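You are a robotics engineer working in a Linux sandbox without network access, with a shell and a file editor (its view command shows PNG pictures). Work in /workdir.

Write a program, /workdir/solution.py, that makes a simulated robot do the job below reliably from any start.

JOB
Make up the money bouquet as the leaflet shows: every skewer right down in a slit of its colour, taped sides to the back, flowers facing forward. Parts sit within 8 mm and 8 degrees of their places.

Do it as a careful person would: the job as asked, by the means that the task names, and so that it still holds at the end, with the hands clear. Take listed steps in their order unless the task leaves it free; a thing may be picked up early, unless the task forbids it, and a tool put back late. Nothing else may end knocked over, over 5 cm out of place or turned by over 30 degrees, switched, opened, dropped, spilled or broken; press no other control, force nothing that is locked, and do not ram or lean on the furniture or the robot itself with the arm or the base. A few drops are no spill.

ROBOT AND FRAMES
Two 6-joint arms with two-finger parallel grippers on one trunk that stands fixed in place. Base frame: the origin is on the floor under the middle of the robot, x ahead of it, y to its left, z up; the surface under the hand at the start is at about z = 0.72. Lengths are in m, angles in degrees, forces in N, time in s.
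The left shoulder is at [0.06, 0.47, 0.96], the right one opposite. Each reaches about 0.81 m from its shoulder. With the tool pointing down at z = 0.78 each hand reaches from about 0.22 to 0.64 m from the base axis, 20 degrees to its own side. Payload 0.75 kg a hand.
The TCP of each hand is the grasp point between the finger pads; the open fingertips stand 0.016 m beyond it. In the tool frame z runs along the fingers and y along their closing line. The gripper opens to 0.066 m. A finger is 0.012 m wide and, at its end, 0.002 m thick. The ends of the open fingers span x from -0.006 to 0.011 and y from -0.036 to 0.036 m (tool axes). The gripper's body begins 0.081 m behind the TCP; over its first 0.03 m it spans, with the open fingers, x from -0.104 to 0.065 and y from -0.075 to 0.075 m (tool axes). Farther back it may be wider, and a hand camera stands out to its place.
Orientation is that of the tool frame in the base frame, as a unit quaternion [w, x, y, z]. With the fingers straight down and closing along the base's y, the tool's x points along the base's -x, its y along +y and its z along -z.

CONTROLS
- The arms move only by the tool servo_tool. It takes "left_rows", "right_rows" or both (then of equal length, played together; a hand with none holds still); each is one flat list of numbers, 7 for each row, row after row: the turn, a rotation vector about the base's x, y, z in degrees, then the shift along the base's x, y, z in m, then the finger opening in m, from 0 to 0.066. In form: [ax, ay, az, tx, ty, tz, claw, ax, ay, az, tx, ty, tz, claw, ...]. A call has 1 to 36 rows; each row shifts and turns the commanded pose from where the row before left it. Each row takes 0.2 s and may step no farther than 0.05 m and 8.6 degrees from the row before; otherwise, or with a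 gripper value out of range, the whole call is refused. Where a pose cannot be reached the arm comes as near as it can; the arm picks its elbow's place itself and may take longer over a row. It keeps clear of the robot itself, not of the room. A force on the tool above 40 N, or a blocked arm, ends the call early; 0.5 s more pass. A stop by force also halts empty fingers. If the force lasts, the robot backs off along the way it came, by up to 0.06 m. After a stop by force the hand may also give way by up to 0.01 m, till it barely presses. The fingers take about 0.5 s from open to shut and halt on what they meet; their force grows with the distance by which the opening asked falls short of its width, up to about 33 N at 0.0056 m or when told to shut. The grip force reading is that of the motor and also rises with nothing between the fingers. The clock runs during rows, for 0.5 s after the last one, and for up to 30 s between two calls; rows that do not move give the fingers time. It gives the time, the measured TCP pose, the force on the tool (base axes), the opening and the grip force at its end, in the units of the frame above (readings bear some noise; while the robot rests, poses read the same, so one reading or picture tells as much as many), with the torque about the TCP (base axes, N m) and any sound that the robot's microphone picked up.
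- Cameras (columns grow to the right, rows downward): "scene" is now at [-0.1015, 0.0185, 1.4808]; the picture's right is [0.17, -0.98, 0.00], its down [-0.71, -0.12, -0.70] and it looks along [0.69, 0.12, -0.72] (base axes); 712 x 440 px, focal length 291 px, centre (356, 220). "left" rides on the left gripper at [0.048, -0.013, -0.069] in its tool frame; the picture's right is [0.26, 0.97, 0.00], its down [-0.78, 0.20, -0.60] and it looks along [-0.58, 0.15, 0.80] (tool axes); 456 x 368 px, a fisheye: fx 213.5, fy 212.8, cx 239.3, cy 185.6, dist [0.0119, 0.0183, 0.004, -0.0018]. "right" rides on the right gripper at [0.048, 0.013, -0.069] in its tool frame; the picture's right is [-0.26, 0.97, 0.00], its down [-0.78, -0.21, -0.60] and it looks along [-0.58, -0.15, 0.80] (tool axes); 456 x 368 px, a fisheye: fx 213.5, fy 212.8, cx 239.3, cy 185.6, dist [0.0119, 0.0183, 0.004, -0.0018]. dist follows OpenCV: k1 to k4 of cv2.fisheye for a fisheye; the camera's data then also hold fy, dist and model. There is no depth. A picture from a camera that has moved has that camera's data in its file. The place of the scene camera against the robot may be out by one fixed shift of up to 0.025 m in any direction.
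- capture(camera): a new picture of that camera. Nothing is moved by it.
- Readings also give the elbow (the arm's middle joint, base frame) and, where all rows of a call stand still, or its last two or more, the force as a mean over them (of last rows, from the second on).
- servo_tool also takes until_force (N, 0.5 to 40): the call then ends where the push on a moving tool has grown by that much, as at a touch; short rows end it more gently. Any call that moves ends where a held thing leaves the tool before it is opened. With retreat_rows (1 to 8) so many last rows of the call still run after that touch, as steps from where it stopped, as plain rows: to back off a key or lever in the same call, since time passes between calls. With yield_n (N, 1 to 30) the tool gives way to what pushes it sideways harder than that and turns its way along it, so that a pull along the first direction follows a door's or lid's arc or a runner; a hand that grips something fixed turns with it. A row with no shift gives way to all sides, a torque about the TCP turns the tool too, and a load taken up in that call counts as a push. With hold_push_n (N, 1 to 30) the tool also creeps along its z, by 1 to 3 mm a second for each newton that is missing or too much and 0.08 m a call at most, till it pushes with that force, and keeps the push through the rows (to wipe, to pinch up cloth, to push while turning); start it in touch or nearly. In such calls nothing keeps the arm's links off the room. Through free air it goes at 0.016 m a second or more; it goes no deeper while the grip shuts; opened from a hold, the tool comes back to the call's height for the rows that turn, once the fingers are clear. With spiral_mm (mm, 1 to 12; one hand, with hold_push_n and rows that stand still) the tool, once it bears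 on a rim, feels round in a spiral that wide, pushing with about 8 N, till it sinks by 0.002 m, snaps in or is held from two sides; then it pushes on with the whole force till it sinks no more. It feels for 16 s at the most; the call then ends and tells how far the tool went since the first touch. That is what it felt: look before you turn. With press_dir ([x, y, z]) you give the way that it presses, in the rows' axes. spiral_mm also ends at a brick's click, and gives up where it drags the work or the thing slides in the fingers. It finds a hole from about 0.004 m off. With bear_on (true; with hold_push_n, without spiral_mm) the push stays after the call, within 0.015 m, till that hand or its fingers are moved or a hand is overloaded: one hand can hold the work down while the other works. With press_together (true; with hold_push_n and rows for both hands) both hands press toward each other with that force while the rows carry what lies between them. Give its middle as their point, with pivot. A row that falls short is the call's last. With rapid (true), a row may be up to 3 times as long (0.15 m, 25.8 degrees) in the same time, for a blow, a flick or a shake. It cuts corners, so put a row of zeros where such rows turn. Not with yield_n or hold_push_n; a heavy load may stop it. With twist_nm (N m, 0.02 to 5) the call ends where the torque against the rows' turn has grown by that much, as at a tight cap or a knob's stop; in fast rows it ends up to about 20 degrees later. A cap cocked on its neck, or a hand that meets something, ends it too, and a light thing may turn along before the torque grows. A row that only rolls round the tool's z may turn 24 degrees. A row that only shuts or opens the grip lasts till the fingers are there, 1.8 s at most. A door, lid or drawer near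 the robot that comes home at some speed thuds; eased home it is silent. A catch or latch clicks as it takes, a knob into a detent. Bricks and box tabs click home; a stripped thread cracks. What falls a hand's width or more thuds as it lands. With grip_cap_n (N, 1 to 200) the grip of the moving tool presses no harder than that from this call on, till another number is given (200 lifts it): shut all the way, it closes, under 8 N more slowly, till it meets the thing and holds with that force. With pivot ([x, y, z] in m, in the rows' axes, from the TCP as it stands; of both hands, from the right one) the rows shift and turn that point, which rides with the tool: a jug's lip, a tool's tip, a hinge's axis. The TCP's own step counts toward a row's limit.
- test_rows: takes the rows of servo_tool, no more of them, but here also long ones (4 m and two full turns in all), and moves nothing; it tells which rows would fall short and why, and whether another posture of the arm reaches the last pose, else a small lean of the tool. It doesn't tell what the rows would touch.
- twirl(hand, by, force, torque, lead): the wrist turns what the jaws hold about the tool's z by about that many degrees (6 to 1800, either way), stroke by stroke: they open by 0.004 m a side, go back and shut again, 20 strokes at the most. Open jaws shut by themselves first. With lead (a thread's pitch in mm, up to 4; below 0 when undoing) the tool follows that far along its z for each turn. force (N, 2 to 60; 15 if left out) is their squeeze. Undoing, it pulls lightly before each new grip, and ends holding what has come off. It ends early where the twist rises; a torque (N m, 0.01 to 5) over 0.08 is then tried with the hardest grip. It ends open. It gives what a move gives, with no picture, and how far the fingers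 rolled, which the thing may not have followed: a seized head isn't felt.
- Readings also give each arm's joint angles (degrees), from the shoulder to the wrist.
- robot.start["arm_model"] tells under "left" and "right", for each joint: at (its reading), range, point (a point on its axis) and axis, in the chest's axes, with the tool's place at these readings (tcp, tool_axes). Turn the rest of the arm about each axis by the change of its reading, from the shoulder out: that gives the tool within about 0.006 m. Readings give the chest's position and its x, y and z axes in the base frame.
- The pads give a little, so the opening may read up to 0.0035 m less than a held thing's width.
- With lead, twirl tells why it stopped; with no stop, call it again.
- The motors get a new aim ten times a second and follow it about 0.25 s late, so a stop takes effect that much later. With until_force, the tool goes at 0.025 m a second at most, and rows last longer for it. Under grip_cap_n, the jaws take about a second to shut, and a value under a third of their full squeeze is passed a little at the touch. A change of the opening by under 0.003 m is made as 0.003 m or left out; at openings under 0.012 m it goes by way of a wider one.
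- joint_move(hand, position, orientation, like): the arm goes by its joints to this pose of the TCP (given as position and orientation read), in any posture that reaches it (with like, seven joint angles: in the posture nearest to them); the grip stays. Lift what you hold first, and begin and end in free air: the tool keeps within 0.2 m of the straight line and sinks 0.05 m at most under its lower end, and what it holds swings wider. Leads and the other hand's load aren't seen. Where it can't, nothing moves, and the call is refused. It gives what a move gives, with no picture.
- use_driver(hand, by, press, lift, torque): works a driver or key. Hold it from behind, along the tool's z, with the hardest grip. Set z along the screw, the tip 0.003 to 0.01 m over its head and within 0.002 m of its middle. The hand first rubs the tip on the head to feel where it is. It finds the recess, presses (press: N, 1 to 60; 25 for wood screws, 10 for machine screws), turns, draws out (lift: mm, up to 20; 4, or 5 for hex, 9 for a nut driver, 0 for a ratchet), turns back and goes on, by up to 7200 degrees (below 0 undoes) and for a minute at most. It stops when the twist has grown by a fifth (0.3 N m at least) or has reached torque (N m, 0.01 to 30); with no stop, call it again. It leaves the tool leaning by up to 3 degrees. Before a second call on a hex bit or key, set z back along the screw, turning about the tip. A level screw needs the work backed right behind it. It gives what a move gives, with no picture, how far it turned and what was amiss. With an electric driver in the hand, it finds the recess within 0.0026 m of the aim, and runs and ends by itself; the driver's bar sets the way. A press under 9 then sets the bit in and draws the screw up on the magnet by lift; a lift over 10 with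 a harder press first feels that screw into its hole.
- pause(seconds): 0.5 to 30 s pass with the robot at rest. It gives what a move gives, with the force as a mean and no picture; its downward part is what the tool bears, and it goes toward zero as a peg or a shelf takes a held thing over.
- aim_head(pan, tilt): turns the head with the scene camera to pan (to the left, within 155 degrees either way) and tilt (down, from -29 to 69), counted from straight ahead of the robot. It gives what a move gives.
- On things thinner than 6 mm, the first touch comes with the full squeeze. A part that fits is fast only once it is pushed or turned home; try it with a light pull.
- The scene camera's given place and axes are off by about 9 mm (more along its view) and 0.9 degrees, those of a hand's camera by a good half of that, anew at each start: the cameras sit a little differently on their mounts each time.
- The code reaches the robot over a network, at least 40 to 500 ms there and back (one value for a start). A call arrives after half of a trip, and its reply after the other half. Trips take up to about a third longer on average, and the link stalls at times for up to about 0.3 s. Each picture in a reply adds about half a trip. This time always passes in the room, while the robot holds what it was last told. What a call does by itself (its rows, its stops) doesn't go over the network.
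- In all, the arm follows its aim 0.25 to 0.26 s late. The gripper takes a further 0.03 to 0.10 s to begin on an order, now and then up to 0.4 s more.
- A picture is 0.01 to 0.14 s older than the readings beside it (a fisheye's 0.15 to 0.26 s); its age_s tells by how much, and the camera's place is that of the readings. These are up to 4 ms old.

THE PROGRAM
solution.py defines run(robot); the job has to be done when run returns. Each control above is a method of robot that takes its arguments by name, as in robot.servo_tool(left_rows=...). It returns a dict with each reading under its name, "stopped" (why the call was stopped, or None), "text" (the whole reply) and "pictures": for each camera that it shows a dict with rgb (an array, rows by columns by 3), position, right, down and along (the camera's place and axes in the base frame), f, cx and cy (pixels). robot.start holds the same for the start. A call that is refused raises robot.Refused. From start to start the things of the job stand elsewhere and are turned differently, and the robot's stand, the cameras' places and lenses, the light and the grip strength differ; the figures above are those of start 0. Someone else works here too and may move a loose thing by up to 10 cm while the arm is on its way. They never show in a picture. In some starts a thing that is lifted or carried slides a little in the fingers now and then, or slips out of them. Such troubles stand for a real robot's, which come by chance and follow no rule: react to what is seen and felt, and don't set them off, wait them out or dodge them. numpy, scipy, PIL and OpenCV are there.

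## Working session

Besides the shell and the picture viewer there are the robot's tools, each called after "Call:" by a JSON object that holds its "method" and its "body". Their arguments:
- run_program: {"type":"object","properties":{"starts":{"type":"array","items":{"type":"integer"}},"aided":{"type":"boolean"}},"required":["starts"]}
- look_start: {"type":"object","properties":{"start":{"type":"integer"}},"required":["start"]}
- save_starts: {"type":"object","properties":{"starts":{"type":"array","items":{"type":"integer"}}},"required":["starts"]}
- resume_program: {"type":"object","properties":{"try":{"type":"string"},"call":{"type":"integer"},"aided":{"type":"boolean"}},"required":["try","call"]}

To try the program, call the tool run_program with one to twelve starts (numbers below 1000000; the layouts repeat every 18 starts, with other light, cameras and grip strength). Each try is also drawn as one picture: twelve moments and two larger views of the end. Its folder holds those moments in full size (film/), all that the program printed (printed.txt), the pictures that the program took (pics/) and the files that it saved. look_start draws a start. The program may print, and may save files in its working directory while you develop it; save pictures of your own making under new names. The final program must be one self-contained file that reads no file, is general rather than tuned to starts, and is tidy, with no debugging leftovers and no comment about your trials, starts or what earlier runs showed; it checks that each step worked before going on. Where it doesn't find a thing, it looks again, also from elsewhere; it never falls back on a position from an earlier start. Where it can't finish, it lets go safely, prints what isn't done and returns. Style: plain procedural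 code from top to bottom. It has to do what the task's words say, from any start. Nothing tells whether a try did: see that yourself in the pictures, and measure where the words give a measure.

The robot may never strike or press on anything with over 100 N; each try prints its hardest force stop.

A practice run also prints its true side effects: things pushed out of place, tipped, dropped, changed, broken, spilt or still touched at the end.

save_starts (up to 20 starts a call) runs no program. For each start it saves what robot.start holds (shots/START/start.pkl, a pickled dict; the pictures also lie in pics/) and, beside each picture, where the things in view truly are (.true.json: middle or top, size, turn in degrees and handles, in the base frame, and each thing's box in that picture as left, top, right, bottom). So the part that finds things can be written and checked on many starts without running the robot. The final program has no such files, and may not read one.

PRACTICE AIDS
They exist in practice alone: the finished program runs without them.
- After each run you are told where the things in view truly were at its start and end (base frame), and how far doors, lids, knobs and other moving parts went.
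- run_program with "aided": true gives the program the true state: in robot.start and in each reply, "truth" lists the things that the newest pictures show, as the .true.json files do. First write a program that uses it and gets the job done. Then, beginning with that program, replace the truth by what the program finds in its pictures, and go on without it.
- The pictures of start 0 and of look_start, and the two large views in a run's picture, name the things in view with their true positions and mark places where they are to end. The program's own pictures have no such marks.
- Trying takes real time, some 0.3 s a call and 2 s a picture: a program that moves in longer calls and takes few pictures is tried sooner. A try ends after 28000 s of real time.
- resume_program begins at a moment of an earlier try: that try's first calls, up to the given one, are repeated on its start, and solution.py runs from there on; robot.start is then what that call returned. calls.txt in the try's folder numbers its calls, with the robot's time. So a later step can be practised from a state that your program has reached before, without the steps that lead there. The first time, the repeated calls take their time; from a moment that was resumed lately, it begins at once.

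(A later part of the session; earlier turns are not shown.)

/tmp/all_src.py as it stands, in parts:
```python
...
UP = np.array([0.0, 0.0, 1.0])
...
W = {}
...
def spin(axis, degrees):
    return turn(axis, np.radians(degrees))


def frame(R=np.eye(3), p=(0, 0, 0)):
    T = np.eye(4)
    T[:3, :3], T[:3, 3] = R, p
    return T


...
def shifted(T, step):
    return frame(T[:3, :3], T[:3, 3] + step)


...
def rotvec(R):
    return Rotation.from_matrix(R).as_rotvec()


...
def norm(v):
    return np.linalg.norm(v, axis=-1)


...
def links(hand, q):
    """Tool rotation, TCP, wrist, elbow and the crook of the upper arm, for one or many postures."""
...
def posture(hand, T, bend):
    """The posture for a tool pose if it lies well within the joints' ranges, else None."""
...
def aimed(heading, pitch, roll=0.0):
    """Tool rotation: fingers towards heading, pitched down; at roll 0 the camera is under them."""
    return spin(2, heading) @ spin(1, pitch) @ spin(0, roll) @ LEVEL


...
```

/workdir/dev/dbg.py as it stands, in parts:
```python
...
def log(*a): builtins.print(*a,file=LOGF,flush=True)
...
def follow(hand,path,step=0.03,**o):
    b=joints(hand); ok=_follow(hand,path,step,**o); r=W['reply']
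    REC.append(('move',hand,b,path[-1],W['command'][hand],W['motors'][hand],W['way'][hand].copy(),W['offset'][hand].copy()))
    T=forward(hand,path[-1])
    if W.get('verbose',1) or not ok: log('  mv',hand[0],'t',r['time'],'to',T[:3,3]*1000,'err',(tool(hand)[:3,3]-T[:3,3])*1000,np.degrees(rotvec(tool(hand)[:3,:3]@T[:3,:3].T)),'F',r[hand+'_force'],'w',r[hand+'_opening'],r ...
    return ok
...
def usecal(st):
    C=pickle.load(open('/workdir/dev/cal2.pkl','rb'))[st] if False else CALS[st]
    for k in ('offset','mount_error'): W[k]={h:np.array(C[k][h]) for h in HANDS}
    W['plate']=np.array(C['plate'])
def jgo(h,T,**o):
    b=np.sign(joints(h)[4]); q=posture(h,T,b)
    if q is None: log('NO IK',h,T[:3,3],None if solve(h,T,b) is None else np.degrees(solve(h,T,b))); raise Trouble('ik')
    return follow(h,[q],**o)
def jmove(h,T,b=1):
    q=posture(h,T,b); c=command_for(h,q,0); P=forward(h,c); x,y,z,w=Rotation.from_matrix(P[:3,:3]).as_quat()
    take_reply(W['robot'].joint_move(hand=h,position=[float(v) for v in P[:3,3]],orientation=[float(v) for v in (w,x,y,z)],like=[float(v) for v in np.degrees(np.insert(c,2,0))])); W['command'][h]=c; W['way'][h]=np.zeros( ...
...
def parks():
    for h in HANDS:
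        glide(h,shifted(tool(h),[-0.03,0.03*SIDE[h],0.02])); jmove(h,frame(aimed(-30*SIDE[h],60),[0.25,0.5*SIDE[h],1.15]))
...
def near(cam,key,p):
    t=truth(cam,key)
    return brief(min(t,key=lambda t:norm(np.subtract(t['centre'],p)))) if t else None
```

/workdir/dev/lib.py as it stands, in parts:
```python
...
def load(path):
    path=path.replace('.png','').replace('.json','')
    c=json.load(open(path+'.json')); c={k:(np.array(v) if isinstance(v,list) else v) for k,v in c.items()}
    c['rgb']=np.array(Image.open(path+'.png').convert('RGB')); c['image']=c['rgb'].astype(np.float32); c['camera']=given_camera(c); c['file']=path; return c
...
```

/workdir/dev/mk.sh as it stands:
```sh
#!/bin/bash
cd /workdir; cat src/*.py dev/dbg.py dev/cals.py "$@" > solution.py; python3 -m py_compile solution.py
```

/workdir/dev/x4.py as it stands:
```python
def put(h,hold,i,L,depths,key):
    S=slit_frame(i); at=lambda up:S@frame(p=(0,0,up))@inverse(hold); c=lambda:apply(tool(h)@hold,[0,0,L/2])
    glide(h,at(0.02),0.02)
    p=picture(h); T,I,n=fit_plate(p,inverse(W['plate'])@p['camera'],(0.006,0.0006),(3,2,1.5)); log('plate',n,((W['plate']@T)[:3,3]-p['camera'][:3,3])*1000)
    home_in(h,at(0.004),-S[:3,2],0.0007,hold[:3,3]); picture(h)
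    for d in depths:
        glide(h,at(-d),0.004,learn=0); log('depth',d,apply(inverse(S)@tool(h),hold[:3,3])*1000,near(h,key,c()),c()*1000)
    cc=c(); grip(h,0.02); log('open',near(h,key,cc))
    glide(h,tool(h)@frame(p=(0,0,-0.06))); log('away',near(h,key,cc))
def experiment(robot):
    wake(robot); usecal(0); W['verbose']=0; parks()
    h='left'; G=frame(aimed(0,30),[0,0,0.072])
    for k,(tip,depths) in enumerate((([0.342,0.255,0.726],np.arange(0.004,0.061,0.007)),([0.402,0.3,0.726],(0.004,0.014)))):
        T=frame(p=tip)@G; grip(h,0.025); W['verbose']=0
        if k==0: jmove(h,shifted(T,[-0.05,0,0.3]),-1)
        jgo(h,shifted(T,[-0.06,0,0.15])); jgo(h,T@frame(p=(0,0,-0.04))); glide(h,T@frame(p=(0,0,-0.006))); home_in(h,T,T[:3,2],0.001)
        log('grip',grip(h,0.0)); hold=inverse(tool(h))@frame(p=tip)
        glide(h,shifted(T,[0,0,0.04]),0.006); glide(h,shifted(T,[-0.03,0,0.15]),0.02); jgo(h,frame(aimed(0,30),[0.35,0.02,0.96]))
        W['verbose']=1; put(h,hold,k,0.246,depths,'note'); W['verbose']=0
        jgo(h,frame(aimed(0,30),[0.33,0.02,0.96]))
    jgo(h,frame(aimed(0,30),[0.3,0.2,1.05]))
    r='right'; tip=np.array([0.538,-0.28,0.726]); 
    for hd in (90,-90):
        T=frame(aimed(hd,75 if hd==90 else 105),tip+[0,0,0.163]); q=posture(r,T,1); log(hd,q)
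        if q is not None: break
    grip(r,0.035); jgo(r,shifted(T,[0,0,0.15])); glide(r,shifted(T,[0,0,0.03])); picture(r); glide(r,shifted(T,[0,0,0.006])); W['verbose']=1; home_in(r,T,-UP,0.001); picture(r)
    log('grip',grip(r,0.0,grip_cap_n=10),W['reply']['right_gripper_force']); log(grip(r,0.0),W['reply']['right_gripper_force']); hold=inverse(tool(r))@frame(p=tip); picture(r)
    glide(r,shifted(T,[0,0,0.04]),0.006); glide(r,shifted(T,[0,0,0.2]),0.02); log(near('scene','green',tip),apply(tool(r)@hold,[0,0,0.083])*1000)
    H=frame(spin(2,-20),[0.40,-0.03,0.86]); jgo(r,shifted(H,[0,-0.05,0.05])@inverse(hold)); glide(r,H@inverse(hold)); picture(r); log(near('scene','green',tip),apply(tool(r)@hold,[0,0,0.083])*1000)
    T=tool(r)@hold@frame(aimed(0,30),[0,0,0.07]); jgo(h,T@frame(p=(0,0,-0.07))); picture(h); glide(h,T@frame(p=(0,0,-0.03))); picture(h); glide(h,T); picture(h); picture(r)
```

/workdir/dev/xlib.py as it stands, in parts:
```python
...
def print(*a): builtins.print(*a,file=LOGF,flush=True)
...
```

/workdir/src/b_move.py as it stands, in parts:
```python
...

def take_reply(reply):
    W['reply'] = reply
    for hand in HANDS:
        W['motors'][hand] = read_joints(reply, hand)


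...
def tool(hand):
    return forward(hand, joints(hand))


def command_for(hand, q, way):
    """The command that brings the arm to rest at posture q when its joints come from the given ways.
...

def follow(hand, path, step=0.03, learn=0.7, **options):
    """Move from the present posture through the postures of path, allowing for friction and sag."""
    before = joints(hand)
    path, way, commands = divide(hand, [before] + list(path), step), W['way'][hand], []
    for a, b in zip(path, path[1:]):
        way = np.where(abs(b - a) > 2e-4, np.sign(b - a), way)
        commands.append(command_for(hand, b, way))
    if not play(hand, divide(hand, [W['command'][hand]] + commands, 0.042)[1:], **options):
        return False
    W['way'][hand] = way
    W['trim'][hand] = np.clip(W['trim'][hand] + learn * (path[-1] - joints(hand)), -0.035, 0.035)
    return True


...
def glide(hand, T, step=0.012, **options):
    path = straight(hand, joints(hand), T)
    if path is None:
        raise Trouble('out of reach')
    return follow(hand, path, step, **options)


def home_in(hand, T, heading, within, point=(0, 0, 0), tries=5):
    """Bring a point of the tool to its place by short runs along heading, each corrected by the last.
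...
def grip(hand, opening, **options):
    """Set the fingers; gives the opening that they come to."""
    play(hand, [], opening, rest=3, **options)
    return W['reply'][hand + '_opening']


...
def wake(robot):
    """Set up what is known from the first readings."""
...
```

```bash
cd /workdir; R=$(ls -d runs/* | tail -1); cat $R/log.txt | cut -c1-240 | grep -v -e '^right' -e '^chest' -e '^head'
```

```text
0 0 200 {'yield_n': 1} w 0.0034 33.0 0.0034 hand [ 3.2 -1.7 13.4] [ 4.3  7.3 -0.2] note 13 F [-0.8, -1.7, -3.3] [-0.05, -0.06, 0.02] t 30.0 None
time: 30.0
left_position: [0.347, 0.2553, 0.8011]
left_orientation: [0.451, -0.003, 0.892, 0.026]
left_force: [-0.8, -1.7, -3.3]
left_torque: [-0.05, -0.06, 0.02]
left_opening: 0.0034
left_gripper_force: 33.3
left_joint angles: [60.6, 24.3, 0.0, 140.2, 75.9, -48.3, -21.8]
left_elbow: [0.147, 0.3149, 1.209]
left joints allow a turn about the tool's z of: [150.0, -190.0]
   released ('banknote', [0.346, 0.254, 0.851], -91.0, 1, [0.727, 0.974])
0 0 8 {} w 0.0053 8.5 0.0055 hand [-2.6  1.2 15.2] [ 0.2  0.5 -0.3] note 5 F [0.8, -1.9, -3.7] [-0.09, 0.01, -0.08] t 46.3 None
   released ('banknote', [0.342, 0.254, 0.849], -90.0, 1, [0.726, 0.972])
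0 0 3 {} w 0.004 5.1 0.0042 hand [-0.3  0.7 15.8] [ 0.1 -0.   0.1] note 0 F [4.0, -4.0, -5.3] [-0.02, -0.11, -0.01] t 66.6 None
   released ('banknote', [0.342, 0.257, 0.849], -90.0, 2, [0.725, 0.973])
0 0 8 {'yield_n': 1} w 0.0038 8.1 0.004 hand [ 0.7 -1.8 14.9] [ 4.1  5.1 -0.4] note 7 F [0.3, -1.0, -4.1] [-0.09, -0.08, -0.01] t 83.0 None
   released ('banknote', [0.345, 0.257, 0.849], -92.0, 1, [0.725, 0.973])
2 0 200 {'yield_n': 1} w 0.0046 33.3 0.0048 hand [ 1.2 -1.5 11. ] [4.1 7.1 0. ] note 10 F [-1.5, -0.7, -6.4] [-0.19, -0.03, 0.01] t 102.3 None
   released ('banknote', [0.345, 0.256, 0.849], -91.0, 1, [0.726, 0.972])
2 0 8 {} w 0.0055 6.3 0.0057 hand [-2.   1.1 13.9] [ 0.5  0.2 -0.3] note 5 F [0.6, -3.6, -6.5] [-0.03, -0.06, -0.04] t 118.8 None
   released ('banknote', [0.342, 0.255, 0.849], -90.0, 1, [0.726, 0.972])
2 0 3 {} w 0.004 4.3 0.0042 hand [-0.4  1.4 15.9] [-0.3  0.6  0.2] note 1 F [3.5, -4.7, -6.8] [-0.08, -0.12, 0.01] t 134.4 None
   released ('banknote', [0.342, 0.254, 0.849], -90.0, 1, [0.726, 0.972])
2 0 8 {'yield_n': 1} w 0.0038 7.6 0.004 hand [ 1.  -1.3 12.3] [ 3.1  5.6 -0.3] note 3 F [-0.8, -0.8, -4.4] [-0.17, -0.05, 0.0] t 156.7 None
   released ('banknote', [0.344, 0.255, 0.849], -91.0, 0, [0.726, 0.972])
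-2 0 200 {'yield_n': 1} w 0.0032 32.7 0.0034 hand [ 3.4 -2.5 13.6] [ 5.6  8.3 -0.4] note 12 F [-1.9, -1.3, -3.6] [-0.03, 0.02, 0.03] t 172.0 None
   released ('banknote', [0.347, 0.253, 0.853], -91.0, 2, [0.729, 0.976])
  mv l t 178.3 to [347.7 251.9 797.7] err [-1.  -0.6  3.6] [0.7 3.5 4.5] F [-4.2, 2.9, -0.7] w 0.0036  ('STOP', 'stopped in row 4 (left hand): the force on the tool passed its limit at 64 N (the readings are from after the stop); the comman
   pushed ('banknote', [0.347, 0.254, 0.851], -90.0, 1, [0.728, 0.975]) [-4.2, 2.9, -0.7]
-2 0 8 {} w 0.0053 9.0 0.0057 hand [-3.1  1.  13.1] [ 0.7  0.9 -0.3] note 2 F [1.5, -4.1, -8.7] [-0.04, -0.02, -0.04] t 193.8 None
   released ('banknote', [0.342, 0.257, 0.849], -90.0, 1, [0.725, 0.972])
-2 0 3 {} w 0.0057 3.7 0.0059 hand [-1.5  1.2 15. ] [ 0.4  0.4 -0.6] note 0 F [0.7, -3.2, -5.1] [-0.02, -0.06, -0.03] t 210.1 None
   released ('banknote', [0.342, 0.257, 0.849], -90.0, 2, [0.725, 0.973])
-2 0 8 {'yield_n': 1} w 0.0036 8.1 0.0038 hand [ 0.6  0.3 13.1] [ 3.7  4.7 -0.4] note 2 F [-0.7, -0.1, -3.4] [-0.02, -0.01, 0.03] t 226.4 None
   released ('banknote', [0.343, 0.257, 0.849], -91.0, 1, [0.725, 0.973])
0 0.003 200 {'yield_n': 1} w 0.0034 33.1 0.0034 hand [ 3.8 -2.5 14. ] [ 4.6  7.6 -0.4] note 13 F [-0.5, -2.0, -3.3] [-0.05, -0.08, -0.05] t 241.5 None
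   released ('banknote', [0.347, 0.253, 0.852], -90.0, 2, [0.729, 0.976])
  mv l t 247.6 to [346.9 251.3 799.6] err [-0.5 -0.2  2. ] [0.8 4.3 3.9] F [-6.9, 6.1, -1.8] w 0.0038  ('STOP', 'stopped in row 4 (left hand): the force on the tool passed its limit at 59 N (the readings are from after the stop); the comman
   pushed ('banknote', [0.347, 0.252, 0.852], -90.0, 2, [0.728, 0.976]) [-6.9, 6.1, -1.8]
0 0.003 8 {} w 0.0053 8.6 0.0053 hand [-0.8  0.6 15.5] [ 0.3  0.4 -0. ] note 9 F [0.4, -2.3, -3.7] [-0.04, -0.04, -0.05] t 263.6 None
   released ('banknote', [0.342, 0.253, 0.849], -90.0, 2, [0.725, 0.973])
0 0.003 3 {} w 0.004 5.0 0.0042 hand [-0.4  0.5 16.8] [0.  0.1 0. ] note 0 F [2.3, -2.5, -4.4] [0.0, -0.11, -0.08] t 282.0 None
   released ('banknote', [0.344, 0.257, 0.849], -90.0, 1, [0.725, 0.973])
0 0.003 8 {'yield_n': 1} w 0.0038 7.9 0.004 hand [ 0.6 -1.2 12.8] [ 3.1  4.5 -0.1] note 0 F [-1.3, -1.4, -2.7] [-0.11, 0.03, 0.01] t 302.4 None
   released ('banknote', [0.344, 0.253, 0.849], -90.0, 1, [0.725, 0.973])
```

```bash
cd /workdir; python3 - <<'E'
s=open('src/b_move.py').read()
s=s.replace("def follow(hand, path, step=0.03, learn=0.7, **options):",'''def lead_for(hand, q, force):
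    """By how much the soft joints' commands must lead for the TCP to exert this force."""
    tcp = links(hand, np.vstack([q, q + 1e-5 * np.eye(6)]))[1]
    return (tcp[1:] - tcp[0]) @ force / 1e-5 / JOINT_STIFFNESS


def follow(hand, path, step=0.03, learn=0.7, force=np.zeros(3), **options):''')
s=s.replace("commands.append(command_for(hand, b, way))","commands.append(command_for(hand, b, way) + lead_for(hand, b, force))")
s=s.replace("def take_reply(","JOINT_STIFFNESS = np.array([200, 200, 200, 100, 50, 50])\n\n\ndef take_reply(",1)
open('src/b_move.py','w').write(s)
s=open('dev/dbg.py').read()
s=s.replace("W['offset'][hand].copy()))","W['offset'][hand].copy(),r[hand+'_force'],r[hand+'_torque'],ok))")
open('dev/dbg.py','w').write(s)
E
cat > dev/x5.py <<'E'
def experiment(robot):
    wake(robot); usecal(0); W['verbose']=0; parks()
    h='left'; tip=[0.342,0.255,0.726]
    T0=frame(aimed(0,30),np.add(tip,[0,0,0.062])); grip(h,0.025)
    jmove(h,shifted(T0,[-0.05,0,0.3]),-1); jgo(h,shifted(T0,[-0.06,0,0.15])); jgo(h,T0@frame(p=(0,0,-0.04)))
    for roll,dy in ((0,0),(2,0),(-2,0),(0,0.003),(0,-0.003)):
      for f,r_,step in ((0,0,0.003),(6,0,0.003),(12,0,0.003),(6,0.002,0.01),(8,0,0.02)):
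        T=frame(spin(0,roll)@T0[:3,:3],T0[:3,3]+[0,dy,0])
        jmove(h,T@frame(p=(0,0,-0.04)),-1); W['trim'][h]=np.zeros(6)
        glide(h,T@frame(p=(0,0,-0.006))); home_in(h,T,T[:3,2],0.001)
        w=grip(h,0.0); A=tool(h)
        if r_: ok=follow(h,[posture(h,shifted(A,[r_*np.cos(k*np.pi/2),r_*np.sin(k*np.pi/2),0.002*k]),-1) for k in range(1,9)],step,learn=0,force=f*UP)
        else: ok=glide(h,shifted(A,[0,0,0.016]),step,learn=0,force=f*UP)
        r=W['reply']; n=near(h,'note',tip)
        log(roll,dy,f,r_,step,'w',w,'hand',(tool(h)[:3,3]-A[:3,3])*1000,np.degrees(rotvec(tool(h)[:3,:3]@A[:3,:3].T)),'note',round((n[1][2]-0.849)*1000),'F',r['left_force'],r['left_torque'],r['stopped'])
        grip(h,0.025); n=near(h,'note',tip)
        if n[1][2]>0.851: log('   released',n)
        glide(h,tool(h)@frame(p=(0,0,-0.04)),learn=0)
E
dev/mk.sh dev/x5.py
```

```text
(no output)
```

Call:
{"method": "run_program", "body": {"starts": [0], "aided": true}}

```text
start 0: the program ran to its end; ended at 387 s after 255 calls; force stops 0; side effects: none; picture: runs/014_start0/film.png
truly, at the start (base frame, m): banknote on a skewer middle [0.342, 0.255, 0.849], turned -90.0 degrees; banknote on a skewer middle [0.402, 0.3, 0.849], turned -90.0 degrees; banknote on a skewer middle [0.462, 0.255, 0.849], turned -90.0 degrees; banknote on a skewer middle [0.522, 0.3, 0.849], turned -90.0 degrees; banknote on a skewer middle [0.582, 0.255, 0.849], turned -90.0 degrees; yellow wafers on a skewer middle [0.577, -0.205, 0.82], turned -90.0 degrees; green crackers on a skewer middle [0.538, -0.28, 0.809], turned -90.0 degrees; purple sweet on a skewer middle [0.497, -0.205, 0.818], turned -90.0 degrees; blue greeting on a skewer middle [0.464, -0.28, 0.792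], turned -90.0 degrees; black owl on a skewer middle [0.424, -0.205, 0.798], turned -90.0 degrees; red silk daisy middle [0.286, -0.156, 0.728], turned 157.0 degrees; orange silk daisy middle [0.34, -0.103, 0.728], turned -139.0 degrees; wrapped foot with marked slits middle [0.535, 0.02, 0.868], turned -90.0 degrees; pink thank-you topper middle [0.426, 0.456, 0.78], turned -90.0 degrees; purple sweet carton middle [0.32, 0.46, 0.755], turned -90.0 degrees; purple sweet carton middle [0.32, 0.53, 0.755], turned -90.0 degrees
truly, at the end (base frame, m): banknote on a skewer middle [0.342, 0.254, 0.849], turned -90.0 degrees; banknote on a skewer middle [0.402, 0.3, 0.849], turned -90.0 degrees; banknote on a skewer middle [0.462, 0.255, 0.849], turned -90.0 degrees; banknote on a skewer middle [0.522, 0.3, 0.849], turned -90.0 degrees; banknote on a skewer middle [0.582, 0.255, 0.849], turned -90.0 degrees; yellow wafers on a skewer middle [0.577, -0.205, 0.82], turned -90.0 degrees; green crackers on a skewer middle [0.538, -0.28, 0.809], turned -90.0 degrees; purple sweet on a skewer middle [0.497, -0.205, 0.818], turned -90.0 degrees; blue greeting on a skewer middle [0.464, -0.28, 0.792], turned -90.0 degrees; black owl on a skewer middle [0.424, -0.205, 0.798], turned -90.0 degrees; red silk daisy middle [0.286, -0.156, 0.728], turned 157.0 degrees; orange silk daisy middle [0.34, -0.103, 0.728], turned -139.0 degrees; purple sweet carton middle [0.32, 0.46, 0.755], turned -90.0 degrees; pink thank-you topper middle [0.426, 0.456, 0.78], turned -90.0 degrees; purple sweet carton middle [0.32, 0.53, 0.755], turned -90.0 degrees; wrapped foot with marked slits middle [0.535, 0.02, 0.868], turned -90.0 degrees
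```

```bash
cd /workdir; R=$(ls -d runs/* | tail -1); cat $R/log.txt | grep -v ' mv ' | cut -c1-190; cat > dev/u12.py <<'E'
exec(open('/workdir/dev/lib.py').read())
REC,w=pickle.load(open(sys.argv[1]+'/rec.pkl','rb')); X=[];Y=[]
for r in REC:
    if r[0]!='move' or not r[-1]: continue
    _,h,b,goal,c,m,way,off,F,M,ok=r
    R,t=links(h,np.vstack([m,m+1e-5*np.eye(6)]))[:2]; tau=(t[1:]-t[0])@F/1e-5+rotvec(R[1:]@R[0].T)@M/1e-5
    X.append(c-m); Y.append(-tau)
X,Y=np.array(X),np.array(Y)
for j in range(6): print(j,np.polyfit(X[:,j],Y[:,j],1),np.corrcoef(X[:,j],Y[:,j])[0,1])
E
python3 dev/u12.py $R
```

```text
0 0 0 0 0.003 w 0.0046 hand [-3.   1.1  6. ] [ 0.4  1.1 -0.2] note 0 F [6.8, -6.8, -19.0] [-0.11, -0.14, -0.05] None
0 0 6 0 0.003 w 0.0034 hand [ 2.   0.6 20. ] [ 0.1 -1.2  0.2] note 20 F [0.1, -0.6, -3.7] [0.01, -0.09, -0.01] None
0 0 12 0 0.003 w 0.0046 hand [ 5.7 -0.  29.2] [-0.7 -2.9  0.3] note 0 F [-0.4, -2.2, -2.3] [-0.01, -0.09, -0.01] None
   released ('banknote', [0.348, 0.254, 0.857], -90.0, 2, [0.734, 0.98])
0 0 6 0.002 0.01 w 0.0046 hand [ 4.1 -0.4 22.2] [-0.  -1.4  0.2] note 0 F [0.5, -1.1, -3.1] [-0.02, -0.05, 0.04] None
0 0 8 0 0.02 w 0.0042 hand [ 2.5  2.  23.3] [-0.4 -1.8  0.2] note 0 F [-0.1, -1.0, -3.5] [0.01, -0.05, -0.02] None
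   released ('banknote', [0.347, 0.255, 0.852], -90.0, 1, [0.728, 0.975])
2 0 0 0 0.003 w 0.0046 hand [-1.3  1.3 13.6] [-0.2  0.3 -0.1] note 14 F [1.7, -2.0, -4.7] [-0.06, -0.07, -0.03] None
2 0 6 0 0.003 w 0.0046 hand [ 1.3  1.1 20.9] [-0.  -1.2  0.4] note 0 F [0.6, -1.2, -2.6] [-0.03, -0.08, -0.01] None
2 0 12 0 0.003 w 0.0046 hand [ 4.9 -1.  27.5] [-0.6 -2.7  0.2] note 0 F [0.3, -0.9, -3.4] [0.01, -0.09, -0.03] None
   released ('banknote', [0.348, 0.253, 0.856], -90.0, 2, [0.732, 0.979])
2 0 6 0.002 0.01 w 0.0046 hand [ 4.  -1.3 21.2] [-0.  -1.1  0.2] note 0 F [-0.5, -1.4, -3.1] [-0.01, -0.04, 0.06] None
   released ('banknote', [0.347, 0.254, 0.852], -90.0, 1, [0.729, 0.976])
2 0 8 0 0.02 w 0.0042 hand [ 3.2  0.5 22.5] [-0.3 -1.5  0.1] note 0 F [0.6, -1.0, -3.7] [-0.02, 0.05, -0.07] None
   released ('banknote', [0.347, 0.253, 0.852], -90.0, 2, [0.728, 0.975])
-2 0 0 0 0.003 w 0.0032 hand [-0.3  1.   6.3] [ 0.4  1.3 -0.6] note 0 F [10.5, -9.7, -21.1] [-0.1, -0.2, -0.01] None
-2 0 6 0 0.003 w 0.0046 hand [ 1.3  2.  21.7] [ 0.1 -1.1  0.3] note 0 F [1.1, -1.4, -2.1] [-0.02, -0.11, -0.06] None
-2 0 12 0 0.003 w 0.0034 hand [ 5.6 -1.3 29.1] [-0.6 -2.9  0.2] note 0 F [-0.3, -0.4, -3.9] [0.01, -0.08, -0.02] None
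   released ('banknote', [0.349, 0.258, 0.858], -90.0, 3, [0.734, 0.982])
-2 0 6 0.002 0.01 w 0.0032 hand [ 3.5  0.  18.9] [ 0.5 -1.1 -0.1] note 19 F [-0.6, -1.2, -2.8] [-0.01, 0.12, 0.0] None
-2 0 8 0 0.02 w 0.0046 hand [ 2.6  0.7 22.9] [-0.4 -1.6  0.2] note 0 F [0.7, -1.5, -3.1] [0.01, -0.04, -0.04] None
0 0.003 0 0 0.003 w 0.0046 hand [-3.4  0.5  6.6] [ 0.6  1.4 -0.6] note 1 F [6.0, -7.8, -19.2] [-0.18, -0.13, -0.03] None
0 0.003 6 0 0.003 w 0.0034 hand [ 1.9  1.2 21.9] [ 0.  -1.1  0.3] note 0 F [-0.4, -0.6, -3.0] [-0.04, -0.07, 0.01] None
0 0.003 12 0 0.003 w 0.0034 hand [ 4.7 -0.9 28.2] [-0.6 -2.8  0.4] note 0 F [0.1, -0.4, -3.6] [0.02, -0.07, -0.01] None
   released ('banknote', [0.349, 0.254, 0.858], -90.0, 2, [0.735, 0.981])
0 0.003 6 0.002 0.01 w 0.0034 hand [ 1.9 -0.9 20.9] [-0.1 -1.2  0.2] note 0 F [0.5, -2.0, -3.7] [0.0, -0.07, 0.03] None
0 0.003 8 0 0.02 w 0.0034 hand [ 2.6  0.5 23.2] [-0.2 -1.7  0.3] note 0 F [0.2, -0.8, -3.2] [0.01, -0.07, -0.01] None
   released ('banknote', [0.347, 0.257, 0.852], -90.0, 2, [0.729, 0.976])
0 -0.003 0 0 0.003 w 0.0046 hand [-0.9  2.2 14.2] [ 0.2  0.3 -0.4] note 14 F [0.7, -2.3, -3.8] [-0.03, -0.11, -0.01] None
0 -0.003 6 0 0.003 w 0.0032 hand [ 1.6  1.5 20.6] [-0.  -1.1  0.3] note 0 F [0.5, -2.5, -4.0] [-0.01, -0.06, -0.02] None
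0 -0.003 12 0 0.003 w 0.0034 hand [ 6.7 -0.8 28.6] [-0.7 -2.8  0.5] note 0 F [0.8, -1.8, -2.4] [-0.02, -0.08, 0.0] None
   released ('banknote', [0.349, 0.255, 0.859], -90.0, 3, [0.736, 0.983])
0 -0.003 6 0.002 0.01 w 0.0046 hand [ 3.8  1.3 21.7] [-0.2 -1.2 -0.1] note 0 F [0.3, -2.0, -2.9] [0.0, -0.03, 0.09] None
0 -0.003 8 0 0.02 w 0.0046 hand [ 2.5 -0.4 23.1] [-0.2 -1.5  0.3] note 0 F [0.2, -1.4, -3.7] [0.0, 0.05, -0.01] None
0 [-15.53  -0.08] -0.27644761610094354
1 [68.46  0.66] 0.8414235699524121
2 [58.67  0.06] 0.634836279894549
3 [21.23  0.01] 0.6030429937879203
4 [81.18  0.09] 0.6583494212804405
5 [-0.23 -0.01] -0.056225113262967745
```

```bash
cd /workdir; sed -i 's/JOINT_STIFFNESS = np.array(\[200, 200, 200, 100, 50, 50\])/JOINT_STIFFNESS = np.array([80, 80, 80, 50, 40, 40])/' src/b_move.py
python3 - <<'E'
s=open('/workdir/dev/x4.py').read()
s=s.replace("glide(h,at(-d),0.004,learn=0); log(","ok=glide(h,at(-d),0.004,learn=0,force=-S[:3,2]*(1.5 if d>0.01 else 0)); log(")
s=s.replace("c()*1000)\n    cc","c()*1000)\n        if not ok: break\n    cc")
s=s.replace("glide(h,shifted(T,[0,0,0.04]),0.006); glide(h,shifted(T,[-0.03","assert glide(h,shifted(T,[0,0,0.04]),0.006,learn=0,force=2.5*UP); glide(h,shifted(T,[-0.03")
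s=s.replace("glide(r,shifted(T,[0,0,0.04]),0.006);","assert glide(r,shifted(T,[0,0,0.04]),0.006,learn=0,force=2.5*UP);")
s=s.replace("np.arange(0.004,0.061,0.007)","np.arange(0.005,0.05,0.007)")
open('/workdir/dev/x4.py','w').write(s)
s=open('/workdir/dev/dbg.py').read()
s=s.replace("min(t,key=lambda t:norm(np.subtract(t['centre'],p)))","min(t,key=lambda t:norm(np.subtract(t['centre'],p)*[1,1,0.2]))")
open('/workdir/dev/dbg.py','w').write(s)
E
dev/mk.sh dev/x4.py
```

```text
(no output)
```

Call:
{"method": "run_program", "body": {"starts": [0], "aided": true}}

```text
start 0: the program ran to its end; ended at 170 s after 93 calls; force stops 0; side effects: mb cracker is still touched; picture: runs/015_start0/film.png
truly, at the start (base frame, m): banknote on a skewer middle [0.342, 0.255, 0.849], turned -90.0 degrees; banknote on a skewer middle [0.402, 0.3, 0.849], turned -90.0 degrees; banknote on a skewer middle [0.462, 0.255, 0.849], turned -90.0 degrees; banknote on a skewer middle [0.522, 0.3, 0.849], turned -90.0 degrees; banknote on a skewer middle [0.582, 0.255, 0.849], turned -90.0 degrees; yellow wafers on a skewer middle [0.577, -0.205, 0.82], turned -90.0 degrees; green crackers on a skewer middle [0.538, -0.28, 0.809], turned -90.0 degrees; purple sweet on a skewer middle [0.497, -0.205, 0.818], turned -90.0 degrees; blue greeting on a skewer middle [0.464, -0.28, 0.792], turned -90.0 degrees; black owl on a skewer middle [0.424, -0.205, 0.798], turned -90.0 degrees; red silk daisy middle [0.286, -0.156, 0.728], turned 157.0 degrees; orange silk daisy middle [0.34, -0.103, 0.728], turned -139.0 degrees; wrapped foot with marked slits middle [0.535, 0.02, 0.868], turned -90.0 degrees; pink thank-you topper middle [0.426, 0.456, 0.78], turned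 -90.0 degrees; purple sweet carton middle [0.32, 0.46, 0.755], turned -90.0 degrees; purple sweet carton middle [0.32, 0.53, 0.755], turned -90.0 degrees
truly, at the end (base frame, m): banknote on a skewer middle [0.541, 0.021, 0.885], turned -90.0 degrees; banknote on a skewer middle [0.537, 0.071, 0.891], turned -86.0 degrees; banknote on a skewer middle [0.462, 0.255, 0.849], turned -90.0 degrees; banknote on a skewer middle [0.522, 0.3, 0.849], turned -90.0 degrees; banknote on a skewer middle [0.582, 0.255, 0.849], turned -90.0 degrees; yellow wafers on a skewer middle [0.577, -0.205, 0.82], turned -90.0 degrees; green crackers on a skewer middle [0.4, -0.03, 0.94], turned -108.0 degrees; purple sweet on a skewer middle [0.497, -0.205, 0.818], turned -90.0 degrees; blue greeting on a skewer middle [0.464, -0.28, 0.792], turned -90.0 degrees; black owl on a skewer middle [0.424, -0.205, 0.798], turned -90.0 degrees; red silk daisy middle [0.286, -0.156, 0.728], turned 157.0 degrees; orange silk daisy middle [0.34, -0.103, 0.728], turned -139.0 degrees; wrapped foot with marked slits middle [0.535, 0.021, 0.868], turned -90.0 degrees; bouquet leaflet middle [0.786, 0.02, 1.069], turned -90.0 degrees
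```

```bash
cd /workdir; R=$(ls -d runs/* | tail -1); cat $R/log.txt | cut -c1-200
```

```text
grip 0.0034
  mv l t 39.1 to [545.   18.6 891.3] err [-0.   0.9  0.6] [ 0.2 -0.1 -0.1] F [-4.0, 5.1, 0.4] w 0.0034  
plate 0 [-0. -0.  0.]
  mv l t 41.8 to [541.1  18.7 875.7] err [ 0.7 -0.3 -2.8] [0.2 0.1 0.2] F [0.6, 0.0, 1.2] w 0.0034  
  mv l t 44.0 to [541.1  18.7 875.7] err [-0.2  0.7  0.9] [-0.1 -0.2 -0.2] F [0.0, -0.1, 1.7] w 0.0034  
  mv l t 46.0 to [541.1  18.7 875.7] err [-0.3 -0.3  0.6] [ 0.   0.2 -0.1] F [0.0, -0.9, 0.4] w 0.0034  
  mv l t 48.0 to [541.1  18.7 875.7] err [-1.8  0.5 -1.2] [ 0.2 -0.  -0. ] F [0.7, -0.6, 1.0] w 0.0034  
  mv l t 50.2 to [541.1  18.7 875.7] err [0.7 0.6 0.3] [0.  0.  0.2] F [-0.3, 1.2, 1.1] w 0.0034  
  mv l t 52.3 to [538.9  18.7 867. ] err [ 1.  -1.   2.1] [ 0.1 -0.3  0. ] F [0.8, -0.1, 3.5] w 0.0032  
depth 0.005 [ 0.8 -0.8 -2.7] ('banknote', [0.554, 0.017, 0.913], -89.0, 15, [0.793, 1.033]) [551.4  19.4 918.6]
  mv l t 54.4 to [537.3  18.7 860.2] err [-0.7 -1.2 -4.1] [ 0.7 -0.3 -0.5] F [1.2, -1.2, 6.9] w 0.0032  
depth 0.012 [  0.7  -0.2 -16.2] ('banknote', [0.552, 0.016, 0.901], -90.0, 16, [0.781, 1.021]) [547.9  18.6 905.6]
  mv l t 56.3 to [535.6  18.7 853.4] err [ 1.  -0.7  2.5] [ 0.3 -0.  -0.3] F [2.6, -3.4, 2.1] w 0.0032  
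depth 0.019 [  0.4  -0.3 -16.4] ('banknote', [0.552, 0.017, 0.901], -90.0, 16, [0.781, 1.021]) [548.2  19.4 905.3]
  mv l t 58.4 to [533.9  18.7 846.6] err [ 3.3 -1.4  8.1] [ 0.5 -1.1 -1.1] F [-2.2, 2.7, 12.9] w 0.0032  
depth 0.026000000000000002 [  2.7  -0.4 -17.3] ('banknote', [0.553, 0.015, 0.9], -91.0, 16, [0.78, 1.02]) [547.9  18.4 904.4]
  mv l t 60.6 to [532.2  18.7 839.8] err [ 4.7 -1.6 14.2] [ 0.3 -1.7 -1. ] F [-1.3, 1.0, 17.2] w 0.0029  
depth 0.033 [  3.3  -0.9 -18. ] ('banknote', [0.553, 0.015, 0.899], -91.0, 17, [0.779, 1.019]) [547.1  18.4 903.8]
  mv l t 63.2 to [530.5  18.7 833. ] err [ 7.6 -1.6 17.9] [ 0.2 -1.9 -0.9] F [0.4, 0.8, 17.3] w 0.0025  
depth 0.04 [  5.5  -1.  -20.7] ('banknote', [0.553, 0.016, 0.899], -91.0, 17, [0.779, 1.019]) [548.2  18.5 900.7]
  mv l t 66.4 to [528.8  18.7 826.3] err [ 9.3 -1.2 21.3] [-0.3 -2.2 -0.5] F [0.1, 0.1, 19.6] w 0.0021  
depth 0.047 [  6.7  -1.5 -24. ] ('banknote', [0.552, 0.017, 0.898], -90.0, 16, [0.779, 1.018]) [547.8  19.4 897.4]
open ('banknote', [0.543, 0.019, 0.885], -90.0, 14, [0.764, 1.005])
  mv l t 71.1 to [479.2  13.2 864. ] err [ 0.9 -0.4 -0.4] [ 0.2 -0.1  0.2] F [2.1, -4.8, -2.6] w 0.0202  
away ('banknote', [0.542, 0.02, 0.885], -90.0, 13, [0.764, 1.005])
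grip 0.0032
  mv l t 106.9 to [535.   64.  888.2] err [ 2.7 -1.2  1.4] [ 0.  -0.2 -0.2] F [-2.5, 2.1, 1.2] w 0.0029  
plate 0 [-0.  0.  0.]
  mv l t 109.5 to [531.6  59.7 873.1] err [ 1.   1.5 -2.6] [ 0.2 -0.1  0.1] F [-0.4, -0.6, 1.6] w 0.0029  
  mv l t 111.7 to [531.6  59.7 873.1] err [-0.   0.2  0. ] [-0. -0.  0.] F [0.1, -0.7, 1.2] w 0.0029  
  mv l t 113.9 to [530.   57.5 865.6] err [3.1 1.3 3.7] [-0.  -0.2  0.2] F [-3.2, 4.9, 2.6] w 0.0029  
depth 0.004 [ 2.5 -0.   0.4] ('banknote', [0.545, 0.073, 0.915], -84.0, 19, [0.791, 1.039]) [542.2  74.7 917.6]
  mv l t 116.2 to [527.9  54.9 856.2] err [-3.4 -0.1 -6.4] [ 0.   0.9 -0. ] F [0.3, -1.2, 1.7] w 0.0029  
depth 0.014 [ -3.    1.8 -20.7] ('banknote', [0.536, 0.072, 0.895], -87.0, 21, [0.771, 1.02]) [534.6  70.6 897.9]
open ('banknote', [0.537, 0.071, 0.891], -86.0, 22, [0.767, 1.015])
  mv l t 121.2 to [480.   63.4 887.1] err [-0.5  0.5 -0.5] [-0.2  0.4  0.4] F [2.3, -3.3, -1.9] w 0.0199  
away ('banknote', [0.537, 0.071, 0.891], -86.0, 22, [0.767, 1.015])
90 [ 0.3  0.6  1.3  0.3  1.2 -1.4]
  mv r t 140.6 to [ 538. -280.  889.] err [-0.3 -1.5 -0.1] [0.  0.1 0.2] F [0.9, 0.7, 2.5] w 0.0351  
  mv r t 142.6 to [ 538. -280.  889.] err [ 0.2  0.8 -1.8] [0.  0.1 0. ] F [-1.4, -0.6, 0.5] w 0.0351  
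grip 0.0126 8.9
0.0126 8.8
  mv r t 151.0 to [ 538. -280.  929.] err [ 2.9  2.7 14.7] [ 0.7 -1.5  0.1] F [1.2, 0.2, -2.7] w 0.012  
  mv r t 155.0 to [ 538. -280. 1089.] err [0.4 1.5 2.6] [ 0.  -0.1  0.3] F [-6.6, -1.4, -2.9] w 0.012  
('green cr', [0.538, -0.282, 1.015], -88.0, 3, [0.931, 1.098]) [ 539.2 -279.4 1014.6]
  mv r t 158.3 to [ 400.2  -79.1 1070. ] err [-0.9 -3.   1.3] [-0.2 -0.1 -0.3] F [4.1, 3.3, 0.8] w 0.012  
  mv r t 160.9 to [ 400.2  -29.1 1020. ] err [-0.6  1.2 -1.1] [-0.2 -0.1 -0.2] F [-3.7, -4.4, -1.8] w 0.012  
('green cr', [0.396, -0.03, 0.941], -108.0, 3, [0.857, 1.025]) [399.5 -29.1 941.9]
  mv l t 164.4 to [342.6  -8.1 963.7] err [-0.2 -4.7 -1.9] [ 0.  -0.2  0.1] F [-2.1, 2.4, 0.8] w 0.0199  
  mv l t 166.7 to [375.2 -20.1 943.8] err [-3.8 -2.3 -0.7] [ 0.1 -0.1 -0.7] F [-2.9, 4.6, 0.8] w 0.0199  
  mv l t 168.9 to [399.6 -29.1 928.9] err [2.7 1.4 0.8] [-0.2 -0.1 -0. ] F [-2.0, 3.8, 0.6] w 0.0199  
```

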